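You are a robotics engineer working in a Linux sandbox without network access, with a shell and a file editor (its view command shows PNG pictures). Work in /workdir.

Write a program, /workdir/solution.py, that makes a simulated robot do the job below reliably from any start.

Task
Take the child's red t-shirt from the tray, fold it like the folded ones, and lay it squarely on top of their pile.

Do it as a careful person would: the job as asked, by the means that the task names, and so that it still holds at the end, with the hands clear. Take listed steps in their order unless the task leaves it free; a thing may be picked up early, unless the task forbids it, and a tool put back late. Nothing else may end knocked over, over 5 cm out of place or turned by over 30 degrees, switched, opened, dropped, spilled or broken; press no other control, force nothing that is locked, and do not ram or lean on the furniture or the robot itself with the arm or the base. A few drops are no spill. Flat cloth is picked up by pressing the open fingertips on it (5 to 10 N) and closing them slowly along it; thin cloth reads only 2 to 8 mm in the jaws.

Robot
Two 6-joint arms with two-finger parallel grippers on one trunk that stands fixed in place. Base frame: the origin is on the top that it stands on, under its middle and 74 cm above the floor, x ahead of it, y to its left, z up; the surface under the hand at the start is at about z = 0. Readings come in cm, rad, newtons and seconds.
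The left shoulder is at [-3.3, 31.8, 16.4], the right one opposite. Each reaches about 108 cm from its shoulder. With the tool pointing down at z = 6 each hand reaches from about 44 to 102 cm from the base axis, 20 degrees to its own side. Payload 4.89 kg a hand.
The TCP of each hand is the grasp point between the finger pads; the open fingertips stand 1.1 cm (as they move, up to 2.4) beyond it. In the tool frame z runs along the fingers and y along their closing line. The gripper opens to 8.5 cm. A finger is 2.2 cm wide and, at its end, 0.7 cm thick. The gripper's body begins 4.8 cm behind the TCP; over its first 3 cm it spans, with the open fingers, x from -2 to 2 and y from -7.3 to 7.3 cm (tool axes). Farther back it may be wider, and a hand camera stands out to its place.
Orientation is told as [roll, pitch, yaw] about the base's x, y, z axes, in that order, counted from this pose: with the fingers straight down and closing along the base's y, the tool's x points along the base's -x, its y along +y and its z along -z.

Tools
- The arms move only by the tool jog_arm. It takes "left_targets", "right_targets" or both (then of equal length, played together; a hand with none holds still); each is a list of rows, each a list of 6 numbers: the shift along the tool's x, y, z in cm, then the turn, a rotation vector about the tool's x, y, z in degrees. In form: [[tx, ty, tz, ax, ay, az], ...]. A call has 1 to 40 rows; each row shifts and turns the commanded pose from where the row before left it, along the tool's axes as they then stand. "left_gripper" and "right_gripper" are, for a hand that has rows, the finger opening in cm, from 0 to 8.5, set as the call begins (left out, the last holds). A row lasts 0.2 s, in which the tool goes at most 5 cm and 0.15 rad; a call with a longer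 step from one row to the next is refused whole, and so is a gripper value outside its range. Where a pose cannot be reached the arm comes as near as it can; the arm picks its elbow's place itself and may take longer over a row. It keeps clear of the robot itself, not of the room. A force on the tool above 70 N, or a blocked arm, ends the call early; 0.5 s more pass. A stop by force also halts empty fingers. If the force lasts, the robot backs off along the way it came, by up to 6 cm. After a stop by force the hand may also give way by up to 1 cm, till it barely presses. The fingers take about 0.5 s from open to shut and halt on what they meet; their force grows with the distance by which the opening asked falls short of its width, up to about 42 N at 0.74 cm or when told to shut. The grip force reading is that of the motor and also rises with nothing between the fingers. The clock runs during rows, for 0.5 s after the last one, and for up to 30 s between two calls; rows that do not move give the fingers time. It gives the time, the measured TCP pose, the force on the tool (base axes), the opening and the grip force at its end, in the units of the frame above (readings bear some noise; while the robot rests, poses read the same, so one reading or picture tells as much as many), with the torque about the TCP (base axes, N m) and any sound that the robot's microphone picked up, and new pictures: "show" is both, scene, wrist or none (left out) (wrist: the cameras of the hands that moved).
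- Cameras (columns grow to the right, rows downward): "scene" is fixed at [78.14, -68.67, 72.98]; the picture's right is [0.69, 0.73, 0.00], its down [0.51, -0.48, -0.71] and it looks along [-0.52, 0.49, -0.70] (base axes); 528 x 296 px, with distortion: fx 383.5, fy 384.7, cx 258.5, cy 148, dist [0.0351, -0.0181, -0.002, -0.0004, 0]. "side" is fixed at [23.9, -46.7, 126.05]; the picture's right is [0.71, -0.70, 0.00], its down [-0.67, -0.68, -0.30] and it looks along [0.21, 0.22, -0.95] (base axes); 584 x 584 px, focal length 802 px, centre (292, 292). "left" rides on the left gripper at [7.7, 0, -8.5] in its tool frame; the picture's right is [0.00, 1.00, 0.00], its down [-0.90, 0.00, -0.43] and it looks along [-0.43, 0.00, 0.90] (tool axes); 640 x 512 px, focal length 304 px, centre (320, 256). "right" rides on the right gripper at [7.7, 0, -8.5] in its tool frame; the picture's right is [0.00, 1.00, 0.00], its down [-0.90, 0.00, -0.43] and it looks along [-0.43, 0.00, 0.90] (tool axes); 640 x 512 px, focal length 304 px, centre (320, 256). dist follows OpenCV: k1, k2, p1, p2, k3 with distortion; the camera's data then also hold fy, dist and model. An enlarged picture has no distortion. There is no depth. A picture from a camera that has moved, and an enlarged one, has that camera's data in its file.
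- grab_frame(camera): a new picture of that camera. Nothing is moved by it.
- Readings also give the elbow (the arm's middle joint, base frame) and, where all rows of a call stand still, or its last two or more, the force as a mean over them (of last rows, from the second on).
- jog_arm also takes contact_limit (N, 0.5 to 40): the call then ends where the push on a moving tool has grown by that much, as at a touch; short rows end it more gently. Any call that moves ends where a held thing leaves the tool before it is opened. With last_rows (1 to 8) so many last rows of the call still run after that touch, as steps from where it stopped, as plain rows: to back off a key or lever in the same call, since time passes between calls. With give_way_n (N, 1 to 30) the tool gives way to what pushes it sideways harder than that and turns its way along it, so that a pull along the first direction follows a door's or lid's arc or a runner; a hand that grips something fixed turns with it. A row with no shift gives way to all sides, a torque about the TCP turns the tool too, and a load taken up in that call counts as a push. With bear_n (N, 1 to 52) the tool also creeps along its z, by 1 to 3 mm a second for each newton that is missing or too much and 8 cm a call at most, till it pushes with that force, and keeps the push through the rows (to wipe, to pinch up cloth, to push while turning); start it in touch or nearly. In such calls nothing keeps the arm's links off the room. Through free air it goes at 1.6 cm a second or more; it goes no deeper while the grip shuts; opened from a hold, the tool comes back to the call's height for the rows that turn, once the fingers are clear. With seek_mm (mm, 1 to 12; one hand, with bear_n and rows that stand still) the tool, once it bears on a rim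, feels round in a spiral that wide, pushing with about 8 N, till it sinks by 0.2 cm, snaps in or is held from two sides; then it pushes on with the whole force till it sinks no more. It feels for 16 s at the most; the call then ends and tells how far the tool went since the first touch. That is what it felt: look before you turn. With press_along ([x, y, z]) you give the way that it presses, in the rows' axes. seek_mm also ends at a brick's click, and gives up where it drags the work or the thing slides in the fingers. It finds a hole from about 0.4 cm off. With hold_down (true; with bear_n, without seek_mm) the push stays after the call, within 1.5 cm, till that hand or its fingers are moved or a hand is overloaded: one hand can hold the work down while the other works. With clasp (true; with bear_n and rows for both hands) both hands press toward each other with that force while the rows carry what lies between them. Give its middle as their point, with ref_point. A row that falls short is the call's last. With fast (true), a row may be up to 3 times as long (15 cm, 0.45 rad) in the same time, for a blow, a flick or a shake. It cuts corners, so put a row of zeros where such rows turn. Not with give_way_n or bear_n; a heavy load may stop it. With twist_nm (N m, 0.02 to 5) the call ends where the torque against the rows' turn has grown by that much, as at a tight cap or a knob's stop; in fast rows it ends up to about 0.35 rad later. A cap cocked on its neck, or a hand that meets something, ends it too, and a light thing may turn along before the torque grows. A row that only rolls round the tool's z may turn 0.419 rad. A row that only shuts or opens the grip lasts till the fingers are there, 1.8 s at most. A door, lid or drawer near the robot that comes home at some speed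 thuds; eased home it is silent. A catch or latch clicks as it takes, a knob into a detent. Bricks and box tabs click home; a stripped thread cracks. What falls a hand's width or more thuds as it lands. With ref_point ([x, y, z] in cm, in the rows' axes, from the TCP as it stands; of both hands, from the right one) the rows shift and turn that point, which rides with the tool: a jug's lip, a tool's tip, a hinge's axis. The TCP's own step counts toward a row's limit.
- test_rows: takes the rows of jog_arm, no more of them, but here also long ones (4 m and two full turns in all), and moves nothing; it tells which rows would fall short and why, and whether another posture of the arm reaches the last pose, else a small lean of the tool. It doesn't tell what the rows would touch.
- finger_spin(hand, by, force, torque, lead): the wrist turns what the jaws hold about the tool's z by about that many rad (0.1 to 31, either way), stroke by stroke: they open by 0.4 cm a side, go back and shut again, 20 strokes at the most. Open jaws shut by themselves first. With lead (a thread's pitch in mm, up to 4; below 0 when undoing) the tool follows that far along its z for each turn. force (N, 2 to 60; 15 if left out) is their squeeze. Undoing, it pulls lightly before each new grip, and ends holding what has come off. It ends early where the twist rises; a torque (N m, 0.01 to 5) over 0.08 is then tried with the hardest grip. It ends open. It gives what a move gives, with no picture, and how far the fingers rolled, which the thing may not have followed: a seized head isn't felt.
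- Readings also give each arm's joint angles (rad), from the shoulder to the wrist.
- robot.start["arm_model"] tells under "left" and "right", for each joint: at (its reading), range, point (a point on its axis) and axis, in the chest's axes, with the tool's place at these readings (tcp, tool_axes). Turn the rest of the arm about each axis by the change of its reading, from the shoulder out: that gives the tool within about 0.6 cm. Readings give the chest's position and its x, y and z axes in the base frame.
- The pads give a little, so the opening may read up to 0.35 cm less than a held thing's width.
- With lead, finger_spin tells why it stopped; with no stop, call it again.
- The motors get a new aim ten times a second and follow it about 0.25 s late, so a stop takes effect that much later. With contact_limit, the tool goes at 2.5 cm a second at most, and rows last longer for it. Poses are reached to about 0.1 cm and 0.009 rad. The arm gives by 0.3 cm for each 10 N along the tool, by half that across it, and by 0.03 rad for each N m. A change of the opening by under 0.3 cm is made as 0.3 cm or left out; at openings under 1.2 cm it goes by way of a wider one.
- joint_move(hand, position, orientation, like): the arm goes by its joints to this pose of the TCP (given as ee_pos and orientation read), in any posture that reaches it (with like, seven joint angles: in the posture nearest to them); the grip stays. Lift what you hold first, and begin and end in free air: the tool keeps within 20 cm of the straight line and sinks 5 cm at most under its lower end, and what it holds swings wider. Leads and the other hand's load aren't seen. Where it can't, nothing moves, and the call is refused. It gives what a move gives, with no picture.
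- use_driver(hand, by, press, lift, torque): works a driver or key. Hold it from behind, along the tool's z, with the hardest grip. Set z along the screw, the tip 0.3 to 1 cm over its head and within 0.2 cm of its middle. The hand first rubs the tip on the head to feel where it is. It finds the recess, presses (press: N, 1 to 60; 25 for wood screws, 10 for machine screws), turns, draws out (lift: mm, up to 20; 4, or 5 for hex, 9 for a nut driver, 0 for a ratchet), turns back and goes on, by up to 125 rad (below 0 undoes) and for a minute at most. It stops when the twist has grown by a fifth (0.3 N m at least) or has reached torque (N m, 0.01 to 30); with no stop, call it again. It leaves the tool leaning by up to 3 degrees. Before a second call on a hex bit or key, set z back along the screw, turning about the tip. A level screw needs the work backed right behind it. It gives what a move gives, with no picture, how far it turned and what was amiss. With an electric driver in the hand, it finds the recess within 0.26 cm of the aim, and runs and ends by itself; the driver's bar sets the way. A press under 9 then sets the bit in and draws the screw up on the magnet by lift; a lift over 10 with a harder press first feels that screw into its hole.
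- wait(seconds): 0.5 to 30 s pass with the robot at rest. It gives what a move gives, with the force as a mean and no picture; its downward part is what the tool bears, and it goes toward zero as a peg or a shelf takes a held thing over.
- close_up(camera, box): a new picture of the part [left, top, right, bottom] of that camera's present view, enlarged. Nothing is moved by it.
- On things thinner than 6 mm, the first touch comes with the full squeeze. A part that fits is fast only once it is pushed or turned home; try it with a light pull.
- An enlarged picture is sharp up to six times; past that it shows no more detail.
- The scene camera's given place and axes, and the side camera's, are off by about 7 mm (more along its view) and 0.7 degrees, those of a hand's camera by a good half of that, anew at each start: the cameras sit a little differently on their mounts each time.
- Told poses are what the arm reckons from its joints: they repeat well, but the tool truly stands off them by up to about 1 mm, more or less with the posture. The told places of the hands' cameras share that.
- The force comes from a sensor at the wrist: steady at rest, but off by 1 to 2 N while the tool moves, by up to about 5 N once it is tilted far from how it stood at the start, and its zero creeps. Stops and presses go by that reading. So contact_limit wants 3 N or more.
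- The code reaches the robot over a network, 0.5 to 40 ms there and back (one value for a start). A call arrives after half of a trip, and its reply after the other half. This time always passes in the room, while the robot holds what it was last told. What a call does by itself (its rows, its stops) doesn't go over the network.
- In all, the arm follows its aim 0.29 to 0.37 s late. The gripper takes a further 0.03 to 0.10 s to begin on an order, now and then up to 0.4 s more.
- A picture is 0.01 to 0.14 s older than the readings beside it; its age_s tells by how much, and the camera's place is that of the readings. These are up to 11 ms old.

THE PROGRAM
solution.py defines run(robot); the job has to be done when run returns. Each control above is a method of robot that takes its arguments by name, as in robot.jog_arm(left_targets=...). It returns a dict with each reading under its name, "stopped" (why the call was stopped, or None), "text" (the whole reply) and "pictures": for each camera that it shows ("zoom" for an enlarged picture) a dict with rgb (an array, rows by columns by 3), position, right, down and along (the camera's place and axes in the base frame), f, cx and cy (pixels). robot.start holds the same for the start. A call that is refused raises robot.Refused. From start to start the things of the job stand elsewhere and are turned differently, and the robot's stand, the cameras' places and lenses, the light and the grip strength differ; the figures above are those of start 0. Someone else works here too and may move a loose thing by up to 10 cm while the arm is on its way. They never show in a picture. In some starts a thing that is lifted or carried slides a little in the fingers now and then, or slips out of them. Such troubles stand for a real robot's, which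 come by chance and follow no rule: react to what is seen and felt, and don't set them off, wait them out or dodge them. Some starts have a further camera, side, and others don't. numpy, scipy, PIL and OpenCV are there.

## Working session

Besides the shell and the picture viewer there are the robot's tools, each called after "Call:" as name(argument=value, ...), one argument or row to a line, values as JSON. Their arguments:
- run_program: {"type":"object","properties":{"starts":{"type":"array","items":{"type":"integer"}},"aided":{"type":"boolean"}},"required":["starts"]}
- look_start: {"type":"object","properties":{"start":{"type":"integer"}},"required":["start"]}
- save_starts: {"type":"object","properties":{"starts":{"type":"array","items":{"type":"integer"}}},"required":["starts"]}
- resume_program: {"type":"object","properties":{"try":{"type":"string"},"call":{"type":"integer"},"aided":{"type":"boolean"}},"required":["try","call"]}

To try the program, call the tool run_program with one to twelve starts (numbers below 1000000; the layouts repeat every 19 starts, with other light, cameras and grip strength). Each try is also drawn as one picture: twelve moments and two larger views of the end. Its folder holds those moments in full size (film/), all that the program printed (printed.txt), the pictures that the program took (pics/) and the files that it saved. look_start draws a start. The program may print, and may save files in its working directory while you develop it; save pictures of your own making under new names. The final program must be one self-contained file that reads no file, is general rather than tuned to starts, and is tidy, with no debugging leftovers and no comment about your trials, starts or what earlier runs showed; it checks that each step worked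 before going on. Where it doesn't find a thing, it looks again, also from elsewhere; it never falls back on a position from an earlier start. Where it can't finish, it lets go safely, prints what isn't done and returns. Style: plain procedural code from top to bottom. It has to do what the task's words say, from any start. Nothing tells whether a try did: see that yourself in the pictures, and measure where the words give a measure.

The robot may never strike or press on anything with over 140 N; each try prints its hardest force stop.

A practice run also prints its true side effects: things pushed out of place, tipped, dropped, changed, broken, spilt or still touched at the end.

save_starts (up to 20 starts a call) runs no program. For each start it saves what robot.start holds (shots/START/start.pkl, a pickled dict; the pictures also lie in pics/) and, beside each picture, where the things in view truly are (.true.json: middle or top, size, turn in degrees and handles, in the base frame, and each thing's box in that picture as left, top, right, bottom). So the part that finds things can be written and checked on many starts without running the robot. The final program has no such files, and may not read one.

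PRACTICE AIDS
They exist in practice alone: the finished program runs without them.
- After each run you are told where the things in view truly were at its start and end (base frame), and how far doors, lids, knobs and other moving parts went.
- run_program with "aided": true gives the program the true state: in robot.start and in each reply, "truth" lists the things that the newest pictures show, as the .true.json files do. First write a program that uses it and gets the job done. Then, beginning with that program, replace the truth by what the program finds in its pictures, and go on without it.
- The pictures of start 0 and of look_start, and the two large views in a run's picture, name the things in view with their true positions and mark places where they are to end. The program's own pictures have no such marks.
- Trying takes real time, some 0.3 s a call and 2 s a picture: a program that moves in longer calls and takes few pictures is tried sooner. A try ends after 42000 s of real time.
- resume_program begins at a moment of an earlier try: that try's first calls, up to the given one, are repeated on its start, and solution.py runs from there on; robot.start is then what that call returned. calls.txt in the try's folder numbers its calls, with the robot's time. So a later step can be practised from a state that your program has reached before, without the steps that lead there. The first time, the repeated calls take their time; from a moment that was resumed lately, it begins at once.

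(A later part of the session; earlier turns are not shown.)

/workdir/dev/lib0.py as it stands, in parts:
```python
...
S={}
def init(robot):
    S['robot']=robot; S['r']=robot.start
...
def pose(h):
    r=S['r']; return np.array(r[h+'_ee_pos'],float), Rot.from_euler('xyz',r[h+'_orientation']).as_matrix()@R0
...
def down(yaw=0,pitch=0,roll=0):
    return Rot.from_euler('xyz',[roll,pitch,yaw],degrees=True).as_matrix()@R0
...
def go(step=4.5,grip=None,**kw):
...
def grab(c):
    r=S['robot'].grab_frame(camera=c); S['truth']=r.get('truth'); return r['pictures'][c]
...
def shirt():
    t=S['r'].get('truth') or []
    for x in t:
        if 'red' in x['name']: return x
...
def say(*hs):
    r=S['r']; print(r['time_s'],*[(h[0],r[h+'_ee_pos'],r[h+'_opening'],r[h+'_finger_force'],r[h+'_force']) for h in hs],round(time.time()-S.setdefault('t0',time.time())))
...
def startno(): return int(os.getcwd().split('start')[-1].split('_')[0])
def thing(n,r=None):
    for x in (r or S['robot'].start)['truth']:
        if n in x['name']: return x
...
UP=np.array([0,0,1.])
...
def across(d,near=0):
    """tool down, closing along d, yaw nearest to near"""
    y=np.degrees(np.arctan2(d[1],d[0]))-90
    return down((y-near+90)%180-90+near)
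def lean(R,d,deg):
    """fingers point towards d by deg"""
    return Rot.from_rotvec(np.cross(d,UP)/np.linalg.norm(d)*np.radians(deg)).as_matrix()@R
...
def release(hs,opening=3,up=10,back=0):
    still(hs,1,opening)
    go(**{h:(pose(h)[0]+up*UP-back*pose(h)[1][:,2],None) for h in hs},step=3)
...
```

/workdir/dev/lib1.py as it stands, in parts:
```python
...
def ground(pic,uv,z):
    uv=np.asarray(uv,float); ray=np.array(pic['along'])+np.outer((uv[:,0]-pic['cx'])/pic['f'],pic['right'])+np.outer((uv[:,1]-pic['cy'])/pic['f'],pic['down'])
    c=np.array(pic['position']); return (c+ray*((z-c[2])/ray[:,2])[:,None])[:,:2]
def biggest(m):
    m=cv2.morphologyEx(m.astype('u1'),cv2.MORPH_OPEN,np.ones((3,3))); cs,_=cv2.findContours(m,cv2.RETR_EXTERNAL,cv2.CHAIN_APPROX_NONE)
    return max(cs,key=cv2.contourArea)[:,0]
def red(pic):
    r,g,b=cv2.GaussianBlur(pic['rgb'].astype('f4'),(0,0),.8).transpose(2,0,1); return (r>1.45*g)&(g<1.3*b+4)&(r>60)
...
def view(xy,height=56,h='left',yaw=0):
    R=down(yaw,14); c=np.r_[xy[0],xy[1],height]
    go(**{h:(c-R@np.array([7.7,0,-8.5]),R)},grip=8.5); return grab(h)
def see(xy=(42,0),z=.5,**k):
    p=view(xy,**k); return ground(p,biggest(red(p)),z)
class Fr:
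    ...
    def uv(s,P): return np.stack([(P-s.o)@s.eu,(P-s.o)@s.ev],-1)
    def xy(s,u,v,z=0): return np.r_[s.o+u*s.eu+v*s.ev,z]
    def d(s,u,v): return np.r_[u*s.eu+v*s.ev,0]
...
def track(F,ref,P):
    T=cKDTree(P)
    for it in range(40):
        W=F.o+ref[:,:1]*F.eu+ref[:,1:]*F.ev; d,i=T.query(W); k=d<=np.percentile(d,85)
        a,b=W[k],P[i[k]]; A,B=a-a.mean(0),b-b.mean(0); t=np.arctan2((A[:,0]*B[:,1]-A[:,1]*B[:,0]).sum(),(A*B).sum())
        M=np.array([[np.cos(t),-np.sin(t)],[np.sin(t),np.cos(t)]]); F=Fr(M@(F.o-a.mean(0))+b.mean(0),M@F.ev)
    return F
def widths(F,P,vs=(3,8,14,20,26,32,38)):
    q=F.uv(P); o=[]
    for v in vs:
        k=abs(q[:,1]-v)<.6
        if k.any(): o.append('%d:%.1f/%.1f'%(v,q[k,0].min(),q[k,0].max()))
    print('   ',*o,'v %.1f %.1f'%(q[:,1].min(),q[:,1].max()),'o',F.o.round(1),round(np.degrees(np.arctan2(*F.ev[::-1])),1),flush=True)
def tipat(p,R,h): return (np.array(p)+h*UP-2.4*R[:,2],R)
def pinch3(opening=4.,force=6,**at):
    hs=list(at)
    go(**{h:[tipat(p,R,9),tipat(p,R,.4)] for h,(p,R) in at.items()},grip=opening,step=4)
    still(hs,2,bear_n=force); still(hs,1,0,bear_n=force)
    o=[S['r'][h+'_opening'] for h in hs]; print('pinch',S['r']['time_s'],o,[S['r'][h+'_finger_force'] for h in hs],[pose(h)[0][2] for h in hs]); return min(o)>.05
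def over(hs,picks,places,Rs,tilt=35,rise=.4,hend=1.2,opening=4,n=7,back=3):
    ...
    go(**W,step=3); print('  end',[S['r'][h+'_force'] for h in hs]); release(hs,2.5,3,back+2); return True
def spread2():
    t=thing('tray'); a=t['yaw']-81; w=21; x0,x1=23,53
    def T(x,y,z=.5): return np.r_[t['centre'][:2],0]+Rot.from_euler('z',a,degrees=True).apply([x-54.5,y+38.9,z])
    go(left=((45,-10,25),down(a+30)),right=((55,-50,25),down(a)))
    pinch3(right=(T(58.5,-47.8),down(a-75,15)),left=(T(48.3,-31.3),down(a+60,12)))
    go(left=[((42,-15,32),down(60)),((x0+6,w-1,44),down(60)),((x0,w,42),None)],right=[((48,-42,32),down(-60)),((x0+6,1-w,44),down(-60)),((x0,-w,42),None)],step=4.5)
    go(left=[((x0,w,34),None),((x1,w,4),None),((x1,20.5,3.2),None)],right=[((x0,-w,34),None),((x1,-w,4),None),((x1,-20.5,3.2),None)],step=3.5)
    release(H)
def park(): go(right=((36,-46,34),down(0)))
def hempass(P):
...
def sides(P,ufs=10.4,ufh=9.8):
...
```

View /tmp/m.png

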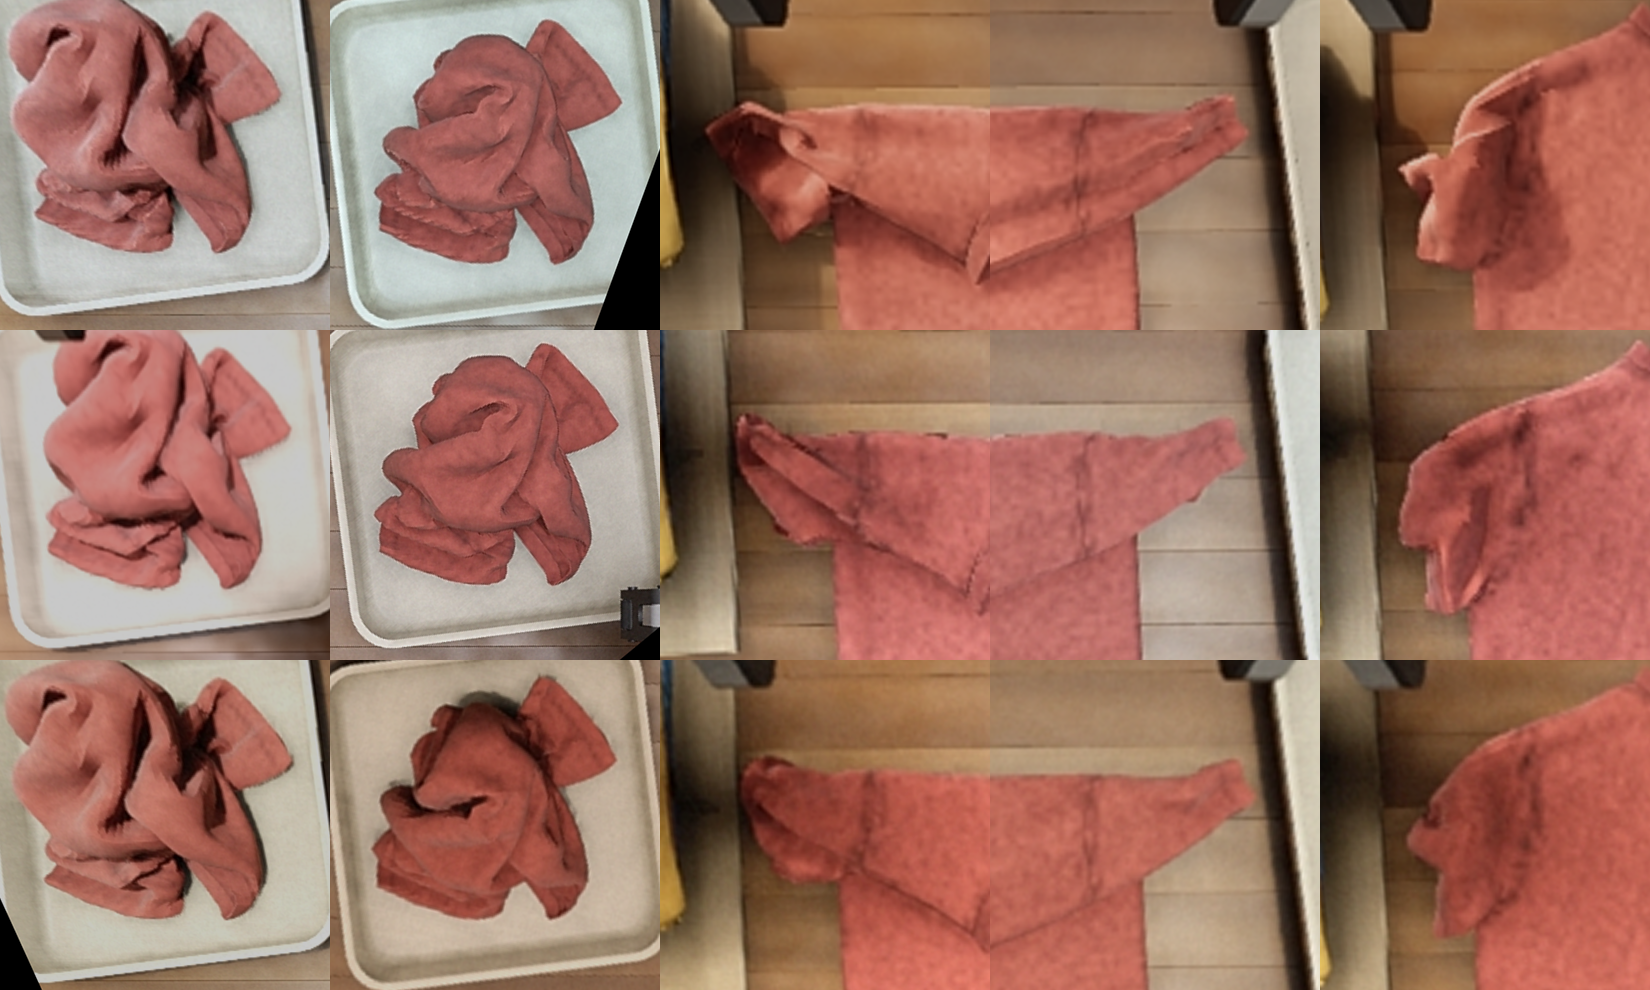

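```bash
cd /workdir && python - <<'EOF'
s=open('dev/lib1.py').read()
s=s.replace("def spread2():\n    t=thing('tray'); a=t['yaw']-81; w=21; x0,x1=23,53","def spread2(B=(48.3,-31.3),yb=60,wmax=21,A=(58.5,-47.8),ya=-75):\n    t=thing('tray'); a=t['yaw']-81; w=21; x0,x1=23,53")
s=s.replace("pinch3(right=(T(58.5,-47.8),down(a-75,15)),left=(T(48.3,-31.3),down(a+60,12)))","pinch3(right=(T(*A),down(a+ya,15)),left=(T(*B),down(a+yb,12)))")
s=s.replace("    go(left=[((x0,w,34),None),((x1,w,4)","    if wmax>w: go(left=((x0,wmax,42),None),right=((x0,-wmax,42),None),step=1); say(*H)\n    go(left=[((x0,w,34),None),((x1,w,4)")
s+='''
def quiet():
    import sys; sys.stdout=open('log.txt','w',buffering=1)
def carry(F,P,c,e,op=6,inset=2,tl=45,two=False,drag=3,beyond=3.0):
    q=F.uv(P); vb=q[(abs(q[:,0])<3)&(q[:,1]>12),1].mean(); um=q[(q[:,1]>vb-8)&(q[:,1]<vb-2),0]; um=(um.min()+um.max())/2
    t=-F.d(0,1); end=c+e*(11.3-beyond); n=np.cross(UP,e); s=np.sign(F.eu[1]); W={}; at={}
    for h,k in ((('left',1),('right',-1)) if two else (('left',0),)):
        R=across(t,60*k if two else -60); Q=across(e,60*k if two else -60)
        if two: R=lean(R,-k*s*F.d(1,0),22); Q=lean(Q,-k*n,22)
        p=F.xy(um+k*s*5.5,vb-inset,.8); at[h]=(p,R); x=end+k*5.5*n
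        W[h]=[tipat(p+t*3,R,9),tipat(p+t*10,R,19),tipat(p+t*16,R,25),tipat(p+t*16,R,31),tipat(x-e*(22+drag),Q,26),tipat(x-e*(20+drag),Q,21.5),tipat(x-e*drag,lean(Q,-e,tl),3.5),tipat(x,lean(Q,-e,tl),2)]
    go(**{h:(p+[0,0,22]+(np.array([0,8 if h=='left' else -8,0]) if two else 0),R) for h,(p,R) in at.items()}); pinch3(op,**at)
    go(**{h:w[:5] for h,w in W.items()},step=3); grab('side')
    go(**{h:w[5:] for h,w in W.items()},step=3); print('  end',S['r']['left_force'])
    release(list(W),3,2,5)
    if two: go(left=(pose('left')[0]+[0,0,15],None),right=(pose('right')[0]+[0,-10,15],None)); park()
    pic=view(c[:2],45); G=Fr((c-e*11.45)[:2],e[:2]); widths(G,ground(pic,biggest(red(pic)),6),(3,7,11,15,19)); print(shirt()); say()
'''
open('dev/lib1.py','w').write(s)
EOF
cat > solution.py <<'EOF'
import sys; sys.path.insert(0,'/workdir/dev')
from lib1 import *
def run(robot):
    init(robot); V=(startno()//19)%6; quiet(); say()
    # layout-0 coordinates of the tip of sleeve B: (44.2,-29.6) in layout 9
    Bt=np.array([54.5,-38.9])+Rot.from_euler('z',-16,degrees=True).apply([44.2-49.9,-29.8+38.3,0])[:2]
    spread2(B=Bt if V!=3 else (48.3,-31.3),yb=60 if V<4 else -10,wmax=23.5 if V in (1,3,5) else 21); park(); P=see((38,0)); hempass(P); park(); P=see(); say()
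    F,P=sides(P,10.4,9.6); print(shirt())
    q=F.uv(P); k=(abs(q[:,0])<2)&(q[:,1]>20); vh=q[k,1].mean(); a=(0,vh-1.3); vf=22.3
    if V in (3,4):
        R=across(F.d(0,1),60),across(F.d(0,1),-60); s=np.sign(F.eu[1]); Rs=[lean(R[0],-s*F.d(1,0),22),lean(R[1],s*F.d(1,0),22)]
        pk=[F.xy(s*6.5,a[1]),F.xy(-s*6.5,a[1])]; go(left=(pk[0]+[0,8,22],Rs[0]),right=(pk[1]+[0,-8,22],Rs[1]))
        over(H,pk,[F.xy(s*6.5,2*vf-a[1]),F.xy(-s*6.5,2*vf-a[1])],Rs,hend=2.4,tilt=20,n=9); park()
    elif V==1:
        R=across(F.d(0,1),-60); go(left=(F.xy(6,a[1],22),R))
        over(['left'],[F.xy(6,a[1])],[F.xy(6,2*vf-a[1])],[R],hend=2.4,rise=.42,n=9)
    else:
        R=across(F.d(1,0)) if V!=2 else across(F.d(0,1),-60); a=(0,vh-(1.8 if V!=2 else 2.3)); vf={0:24.,2:22.5,5:24.5}[V]
        go(left=(F.xy(*a,22),R))
        over(['left'],[F.xy(*a)],[F.xy(0,2*vf-a[1])],[R],hend=2.4,opening={0:5,2:6.5,5:8.3}[V],rise=.42,n=9)
    P=see(z=1); F=track(F,q[q[:,1]<18],P); widths(F,P,(3,7,11,15,19)); print(shirt())
    carry(F,P,np.array([51.5,35,5]),np.array([np.cos(.052),np.sin(.052),0]),two=V==4,op=6 if V!=4 else 5,inset=2 if V!=4 else 1.5)
EOF
```

```text
(no output)
```

Call:
run_program(
  starts=[123,142,161,180,199,218],
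  aided=true,
)

```text
start 123: the program ran to its end; ended at 147 s after 77 calls; force stops 0; side effects: none; picture: runs/012_start123/film.png
truly, at the start (base frame, cm): small red t-shirt middle [50.2, -37.6, 3.9], its own corners (two of the hem, then the upper outer ends) [[54.7, -36.5, 0.7], [50.5, -36.3, 0.5], [44.7, -31.0, 0.5], [53.4, -47.5, 0.5]], the middle of its top edge [45.0, -39.7, 1.1], 20% lying open; wash tray middle [49.9, -38.3, 1.6], turned 97.0 degrees
truly, at the end (base frame, cm): small red t-shirt middle [50.7, 35.2, 6.8], its own corners (two of the hem, then the upper outer ends) [[44.4, 26.6, 5.1], [41.0, 40.0, 5.3], [48.7, 37.2, 7.2], [51.6, 31.5, 7.1]], the middle of its top edge [39.9, 35.4, 5.0], 25% lying open; folded t-shirt middle [51.5, 33.1, 3.9], turned 93.0 degrees; folded t-shirt middle [51.4, 33.8, 1.8], turned 91.0 degrees; linen board middle [51.6, 33.7, 0.4], turned 92.0 degrees; wash tray middle [49.9, -38.3, 1.6], turned 97.0 degrees

start 142: the program ran to its end; ended at 154 s after 78 calls; force stops 0; side effects: none; picture: runs/012_start142/film.png
truly, at the start (base frame, cm): small red t-shirt middle [50.2, -37.6, 3.9], its own corners (two of the hem, then the upper outer ends) [[54.7, -36.5, 0.7], [50.5, -36.3, 0.5], [44.7, -31.0, 0.5], [53.4, -47.5, 0.5]], the middle of its top edge [45.0, -39.7, 1.1], 20% lying open; wash tray middle [49.9, -38.3, 1.6], turned 97.0 degrees
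truly, at the end (base frame, cm): small red t-shirt middle [52.1, 35.6, 7.0], its own corners (two of the hem, then the upper outer ends) [[57.8, 41.9, 5.1], [41.4, 40.7, 5.1], [50.3, 33.8, 7.5], [53.3, 29.3, 5.1]], the middle of its top edge [43.2, 33.6, 5.1], 26% lying open; folded t-shirt middle [51.5, 35.0, 3.9], turned 93.0 degrees; folded t-shirt middle [51.4, 35.7, 1.8], turned 91.0 degrees; linen board middle [51.6, 35.5, 0.4], turned 92.0 degrees; wash tray middle [49.9, -38.3, 1.6], turned 97.0 degrees

start 161: the program ran to its end; ended at 154 s after 77 calls; force stops 0; side effects: none; picture: runs/012_start161/film.png
truly, at the start (base frame, cm): small red t-shirt middle [50.2, -37.6, 3.9], its own corners (two of the hem, then the upper outer ends) [[54.7, -36.5, 0.7], [50.5, -36.3, 0.5], [44.7, -31.0, 0.5], [53.4, -47.5, 0.5]], the middle of its top edge [45.0, -39.7, 1.1], 20% lying open; wash tray middle [49.9, -38.3, 1.6], turned 97.0 degrees
truly, at the end (base frame, cm): small red t-shirt middle [48.5, 34.6, 6.9], its own corners (two of the hem, then the upper outer ends) [[39.1, 29.5, 3.7], [39.3, 41.1, 4.6], [49.0, 33.6, 5.5], [38.4, 26.6, 3.0]], the middle of its top edge [41.9, 34.0, 5.1], 26% lying open; folded t-shirt middle [51.5, 33.5, 3.9], turned 94.0 degrees; folded t-shirt middle [51.4, 34.2, 1.8], turned 91.0 degrees; linen board middle [51.6, 34.3, 0.4], turned 93.0 degrees; wash tray middle [49.9, -38.3, 1.6], turned 97.0 degrees

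start 180: the program ran to its end; ended at 158 s after 79 calls; force stops 0; side effects: none; picture: runs/012_start180/film.png
truly, at the start (base frame, cm): small red t-shirt middle [50.2, -37.6, 3.9], its own corners (two of the hem, then the upper outer ends) [[54.7, -36.5, 0.7], [50.5, -36.3, 0.5], [44.7, -31.0, 0.5], [53.4, -47.5, 0.5]], the middle of its top edge [45.0, -39.7, 1.1], 20% lying open; wash tray middle [49.9, -38.3, 1.6], turned 97.0 degrees
truly, at the end (base frame, cm): small red t-shirt middle [50.2, 34.8, 7.0], its own corners (two of the hem, then the upper outer ends) [[39.9, 27.3, 5.4], [41.8, 38.9, 5.1], [38.1, 37.9, 2.7], [53.9, 32.0, 7.8]], the middle of its top edge [42.9, 36.0, 5.1], 26% lying open; folded t-shirt middle [51.5, 35.0, 3.9], turned 93.0 degrees; folded t-shirt middle [51.4, 35.7, 1.8], turned 91.0 degrees; linen board middle [51.6, 35.5, 0.4], turned 92.0 degrees; wash tray middle [49.9, -38.3, 1.6], turned 97.0 degrees

start 199: the program ran to its end; ended at 172 s after 80 calls; force stops 0; side effects: none; picture: runs/012_start199/film.png
truly, at the start (base frame, cm): small red t-shirt middle [50.2, -37.6, 3.9], its own corners (two of the hem, then the upper outer ends) [[54.7, -36.5, 0.7], [50.5, -36.3, 0.5], [44.7, -31.0, 0.5], [53.4, -47.5, 0.5]], the middle of its top edge [45.0, -39.7, 1.1], 20% lying open; wash tray middle [49.9, -38.3, 1.6], turned 97.0 degrees; folded t-shirt middle [51.5, 35.0, 3.9], turned 93.0 degrees
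truly, at the end (base frame, cm): small red t-shirt middle [48.8, 34.3, 6.8], its own corners (two of the hem, then the upper outer ends) [[40.8, 25.6, 2.8], [41.4, 40.4, 5.5], [49.8, 35.1, 7.7], [48.0, 31.8, 6.3]], the middle of its top edge [39.4, 34.7, 2.2], 25% lying open; folded t-shirt middle [51.5, 35.0, 3.9], turned 93.0 degrees; folded t-shirt middle [51.4, 35.7, 1.8], turned 91.0 degrees; linen board middle [51.6, 35.5, 0.4], turned 92.0 degrees; wash tray middle [49.9, -38.3, 1.6], turned 97.0 degrees

start 218: the program ran to its end; ended at 152 s after 78 calls; force stops 0; side effects: none; picture: runs/012_start218/film.png
truly, at the start (base frame, cm): small red t-shirt middle [50.1, -37.6, 3.9], its own corners (two of the hem, then the upper outer ends) [[54.7, -36.5, 0.7], [50.5, -36.3, 0.5], [44.7, -31.0, 0.5], [53.4, -47.5, 0.5]], the middle of its top edge [45.0, -39.7, 1.1], 20% lying open; wash tray middle [49.8, -38.3, 1.6], turned 97.0 degrees
truly, at the end (base frame, cm): small red t-shirt middle [48.7, 34.5, 6.7], its own corners (two of the hem, then the upper outer ends) [[42.9, 25.8, 5.0], [41.4, 36.3, 5.1], [37.3, 40.4, 2.3], [49.0, 32.5, 7.7]], the middle of its top edge [39.6, 35.7, 4.1], 27% lying open; folded t-shirt middle [51.5, 35.0, 3.9], turned 93.0 degrees; folded t-shirt middle [51.4, 35.7, 1.8], turned 91.0 degrees; linen board middle [51.6, 35.5, 0.4], turned 92.0 degrees; wash tray middle [49.8, -38.3, 1.6], turned 97.0 degrees
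```

```bash
cd /workdir; F=""; for s in 123 142 161 180 199 218; do L=($(ls runs/012_start$s/pics/*_left.png)); F="$F ${L[1]} ${L[2]} ${L[6]} ${L[7]} ${L[8]:--}"; echo "== $s"; grep -v "^{" runs/012_start$s/log.txt | tail -9 | cut -c1-150; grep -o "'top_z': [0-9.]*" runs/012_start$s/log.txt | tr '\n' ' '; echo; done; python dev/ortho.py 5 5.5 25 $F
```

```text
== 123
  end [[-0.4, -1.2, 0.9]]
    3:-8.7/9.5 8:-8.9/10.6 14:-9.1/10.4 20:-9.7/10.4 26:-10.2/10.7 32:-10.4/10.2 38:-10.3/9.2 v -0.6 44.5 o [63.6 -1.7] 175.8
pinch 113.4 [0.43] [11.0] [np.float64(2.69)]
  end [[-0.8, -1.1, 4.2]]
    3:-8.7/9.3 7:-9.0/10.7 11:-9.1/10.3 15:-10.1/10.4 19:-10.2/10.4 v -0.3 21.4 o [63.3 -1.6] 176.3
pinch 131.1 [0.4] [41.9] [np.float64(3.17)]
  end [-1.7, -2.1, 2.8]
    3:-8.6/8.1 7:-9.3/8.1 11:-9.7/8.7 15:-9.8/9.3 19:-8.3/10.1 v -2.2 21.5 o [40.1 34.4] 3.0
146.5 1757
'top_z': 3.8 'top_z': 5.7 'top_z': 9.9 
== 142
  end [[0.0, -1.2, -1.6]]
    3:-8.5/9.8 8:-8.6/10.8 14:-8.7/10.6 20:-8.7/10.8 26:-9.0/11.0 32:-9.0/10.7 38:-8.6/9.6 v 0.1 44.7 o [64.  -1.5] 177.3
pinch 118.8 [0.33] [41.8] [np.float64(2.77)]
  end [[-2.4, -1.0, 1.9]]
    3:-8.5/9.9 7:-8.7/10.8 11:-8.7/10.6 15:-8.6/10.6 19:-9.2/10.8 v -0.7 21.8 o [63.  -1.2] 177.8
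pinch 138.5 [0.48] [41.9] [np.float64(3.35)]
  end [-3.1, -1.5, 1.9]
    3:-10.0/6.8 7:-10.7/7.2 11:-10.9/7.7 15:-10.0/9.0 19:-10.0/10.4 v -0.9 22.6 o [40.1 34.4] 3.0
154.0 1958
'top_z': 3.1 'top_z': 5.8 'top_z': 9.9 
== 161
  end [[1.9, -1.2, 0.7]]
    3:-8.9/10.0 8:-9.1/11.4 14:-9.3/11.4 20:-9.4/11.7 26:-9.3/11.7 32:-9.0/10.8 38:-8.6/9.2 v 0.3 45.1 o [63.8 -1.2] 178.4
pinch 116.0 [0.4] [5.7] [np.float64(2.63)]
  end [[1.1, 0.4, 0.1]]
    3:-8.7/8.7 7:-8.8/11.2 11:-9.3/11.2 15:-9.6/11.9 19:-9.7/11.8 v 0.8 23.1 o [63.5 -1. ] 179.4
pinch 138.3 [0.68] [5.8] [np.float64(2.9)]
  end [1.0, 0.1, 0.1]
    3:-9.0/11.8 7:-9.1/9.6 11:-9.4/9.0 15:-9.8/7.3 19:-5.4/4.1 v -3.5 20.4 o [40.1 34.4] 3.0
153.6 1888
'top_z': 3.7 'top_z': 4.3 'top_z': 10.4 
== 180
  end [[-0.7, -0.6, 1.7]]
    3:-7.1/9.3 8:-7.7/9.6 14:-8.0/9.7 20:-8.5/9.8 26:-9.1/9.8 32:-9.5/9.5 38:-9.4/8.7 v 0.2 43.9 o [63.4  0.1] 178.8
pinch 119.1 [0.41, 0.44] [42.1, 41.8] [np.float64(2.91), np.float64(2.94)]
  end [[-2.9, -0.9, 2.6], [0.8, 0.6, 1.1]]
    3:-8.8/9.2 7:-8.4/9.7 11:-8.4/9.9 15:-8.2/10.1 19:-7.8/10.5 v -0.0 22.6 o [64.3 -0.3] -179.0
pinch 142.1 [0.51] [41.8] [np.float64(3.3)]
  end [-5.1, -0.3, 1.6]
    3:-10.1/8.0 7:-9.6/8.0 11:-10.6/8.0 15:-7.5/8.1 19:-4.7/8.3 v -2.2 21.6 o [40.1 34.4] 3.0
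157.5 1919
'top_z': 4.9 'top_z': 4.1 'top_z': 9.8 
== 199
    3:-8.3/10.5 7:-8.3/10.8 11:-8.2/11.0 15:-8.0/11.2 19:-8.4/11.3 v -1.1 22.2 o [63.8 -1.7] 175.9
pinch 151.2 [0.73, 0.81] [36.6, 11.5] [np.float64(3.29), np.float64(3.34)]
short left 6.1 ['right hand out of reach, approached as far as the arm can: row 11 (row 11: joint 3 at its end (1 is at the shoulder); short by 0.4 cm
short right 6.5 ['right hand out of reach, approached as far as the arm can: row 11 (row 11: joint 3 at its end (1 is at the shoulder); short by 0.4 c
  end [0.4, 0.5, -1.5]
short left 4.4 ['right hand out of reach, approached as far as the arm can: row 1 (row 1: joint 3 at its end (1 is at the shoulder); short by 1.2 cm a
short right 5.6 ['right hand out of reach, approached as far as the arm can: row 1 (row 1: joint 3 at its end (1 is at the shoulder); short by 1.2 cm 
    3:-10.6/9.6 7:-10.4/8.9 11:-9.6/9.4 15:-9.4/10.1 19:-7.0/1.1 v -1.3 18.9 o [40.1 34.4] 3.0
172.2 2070
'top_z': 3.7 'top_z': 4.1 'top_z': 10.4 
== 218
  end [[-1.2, -0.3, -0.7]]
    3:-8.0/9.0 8:-8.4/10.2 14:-8.6/9.7 20:-8.7/9.7 26:-9.2/9.8 32:-9.5/9.7 38:-9.3/8.9 v 0.1 45.0 o [64.  0.] -179.9
pinch 115.1 [0.4] [30.5] [np.float64(2.79)]
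  end [[-2.5, 1.0, 1.4]]
    3:-8.0/8.9 7:-8.1/10.0 11:-8.3/9.8 15:-8.4/9.7 19:-8.6/9.7 v 0.1 21.8 o [63.7  0. ] -179.5
pinch 136.4 [0.36] [10.1] [np.float64(2.87)]
  end [-4.2, 0.3, 0.3]
    3:-10.2/10.3 7:-9.9/9.6 11:-9.8/9.6 15:-8.4/9.2 19:-3.9/6.7 v -2.7 20.2 o [40.1 34.4] 3.0
151.9 1854
'top_z': 4.0 'top_z': 6.0 'top_z': 9.8 
```

View /tmp/m.png

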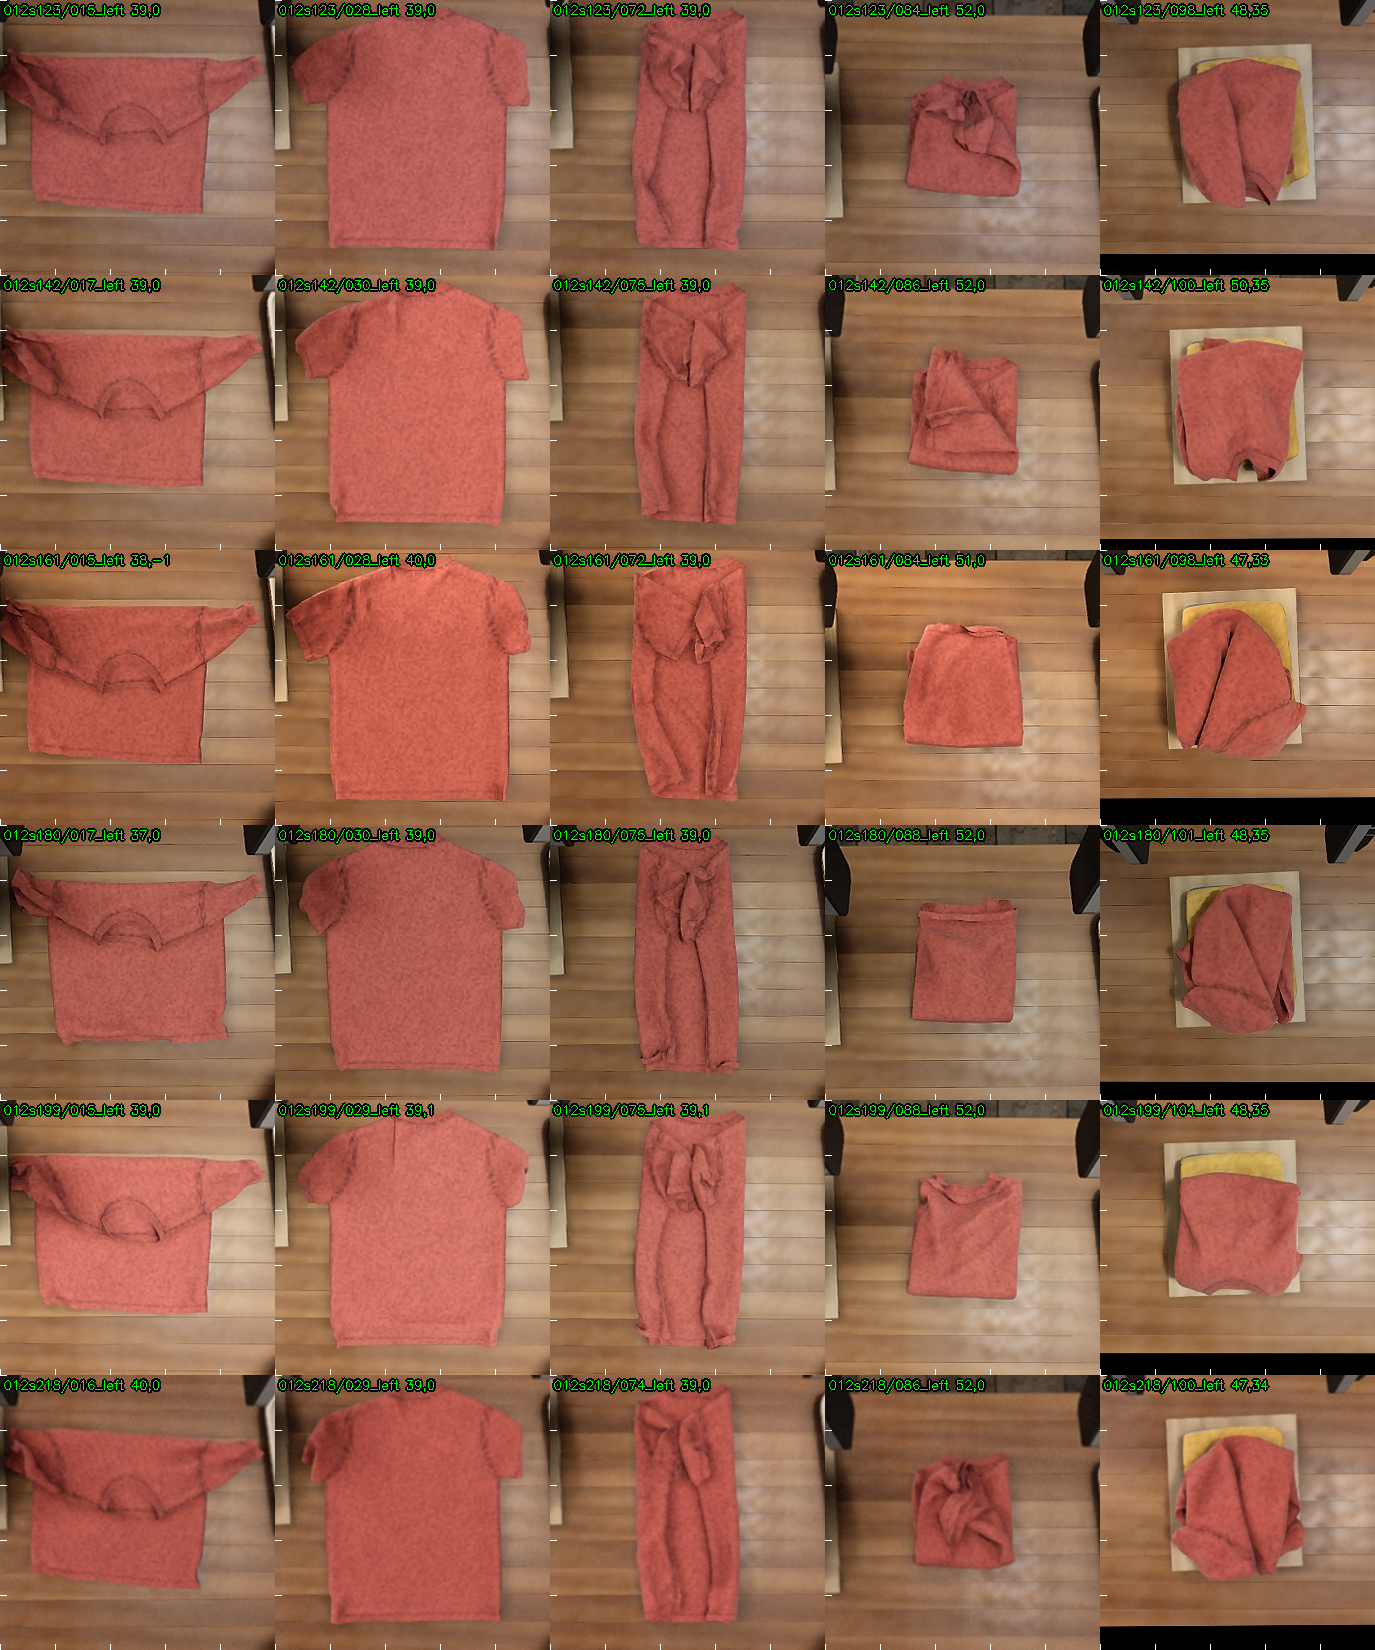

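```bash
cd /workdir
for s in 123 142 161 180 199 218; do echo "== $s"; grep -A3 -E "^-?1 sl" runs/012_start$s/log.txt | grep -v -E "end|--" | cut -c1-120 | sed 's/np.float64//; s/ 26:.*38:/ 38:/' | paste - - -; done; python - <<'EOF'
import cv2,glob,numpy as np
ims=[]
for s in (123,142,161,180,199,218):
    f=sorted(glob.glob(f'/workdir/runs/012_start{s}/film/*.png'))
    ims+= [cv2.resize(cv2.imread(x),(400,300)) for x in f[9:11]]
cv2.imwrite('/tmp/m.png',np.vstack([np.hstack(ims[i:i+4]) for i in (0,4,8)]))
EOF
```

```text
== 123
1 sl [21.1 11.7] [21.1 11.7]	pinch 53.5 [0.19] [41.5] [(3.19)]	    3:-13.0/9.4 8:-19.7/10.8 14:-20.3/10.3 20:-16.6/10.5 38:-16.1/12.4 v 0.1 44.8 o [64.   0
-1 sl [-18.9  15.9] [-18.9  15.9]	pinch 81.2 [0.37] [41.9] [(2.58)]	    3:-8.8/9.4 8:-8.8/10.6 14:-9.1/10.3 20:-9.2/10.4 38:-15.1/9.3 v -0.4 44.3 o [63.6 -1.7] 1
== 142
1 sl [20.4 11.4] [20.4 11.4]	pinch 57.9 [0.22] [41.7] [(2.65)]	    3:-12.4/10.2 8:-19.3/10.8 14:-19.8/10.7 20:-16.3/10.9 38:-15.9/12.5 v 0.2 44.7 o [63.9  
-1 sl [-18.8  16.6] [-18.8  16.6]	pinch 85.6 [0.41] [41.8] [(2.58)]	    3:-8.4/9.8 8:-8.6/10.8 14:-8.5/10.7 20:-8.4/10.8 38:-14.6/9.7 v 0.1 44.2 o [63.9 -1.6] 17
== 161
1 sl [22.5 10.6] [22.5 10.6]	pinch 56.2 [0.16] [22.5] [(3.19)]	    3:-13.0/9.8 8:-19.1/11.2 14:-20.1/11.2 20:-16.4/11.8 38:-16.3/13.3 v -0.0 44.8 o [64.  -
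-1 sl [-18.7  15.3] [-18.8  15.4]	pinch 83.5 [0.43] [22.8] [(2.75)]	    3:-8.6/9.9 8:-9.0/11.4 14:-8.9/11.4 20:-9.0/11.6 38:-14.1/9.1 v 0.2 44.4 o [63.9 -1.2] 17
== 180
1 sl [18.8 12.1] [18.8 12.1]	pinch 59.2 [0.31] [41.8] [(2.81)]	    3:-10.4/9.5 8:-18.7/9.7 14:-20.5/9.8 20:-16.0/9.8 38:-15.5/14.8 v 0.3 43.8 o [63.4  1.6]
-1 sl [-19.   15.5] [-18.8  15.5]	pinch 89.1 [0.44] [41.6] [(2.63)]	    3:-7.4/9.1 8:-7.7/9.7 14:-7.8/9.7 20:-8.0/9.8 38:-14.1/8.8 v 0.2 43.7 o [63.5  0.1] 179.1
== 199
1 sl [20.2 13.1] [20.2 13.1]	pinch 60.8 [0.23] [37.6] [(2.65)]	    3:-11.9/10.4 8:-19.9/11.0 14:-19.6/10.9 20:-15.9/10.9 38:-15.7/14.9 v 0.2 43.3 o [63.5  
-1 sl [-18.3  10.7] [-18.3  10.6]	pinch 90.5 [0.52] [37.9] [(2.82)]	    3:-7.8/10.0 8:-8.0/10.9 14:-7.9/10.9 20:-8.0/11.0 38:-14.8/10.1 v -0.1 44.0 o [63.5 -1.2]
== 218
1 sl [17.8 12.9] [17.8 12.9]	pinch 56.5 [0.4] [31.0] [(2.78)]	    3:-12.7/9.3 8:-20.7/10.1 14:-20.6/9.9 20:-16.1/9.9 38:-15.8/15.6 v 0.2 44.4 o [63.6  1.9
-1 sl [-19.3   9.6] [-19.4   9.9]	pinch 83.6 [0.36] [30.6] [(2.64)]	    3:-8.0/9.0 8:-8.4/10.1 14:-8.5/9.7 20:-8.8/9.7 38:-10.9/8.8 v 0.1 44.7 o [63.9 -0.2] 178.5
```

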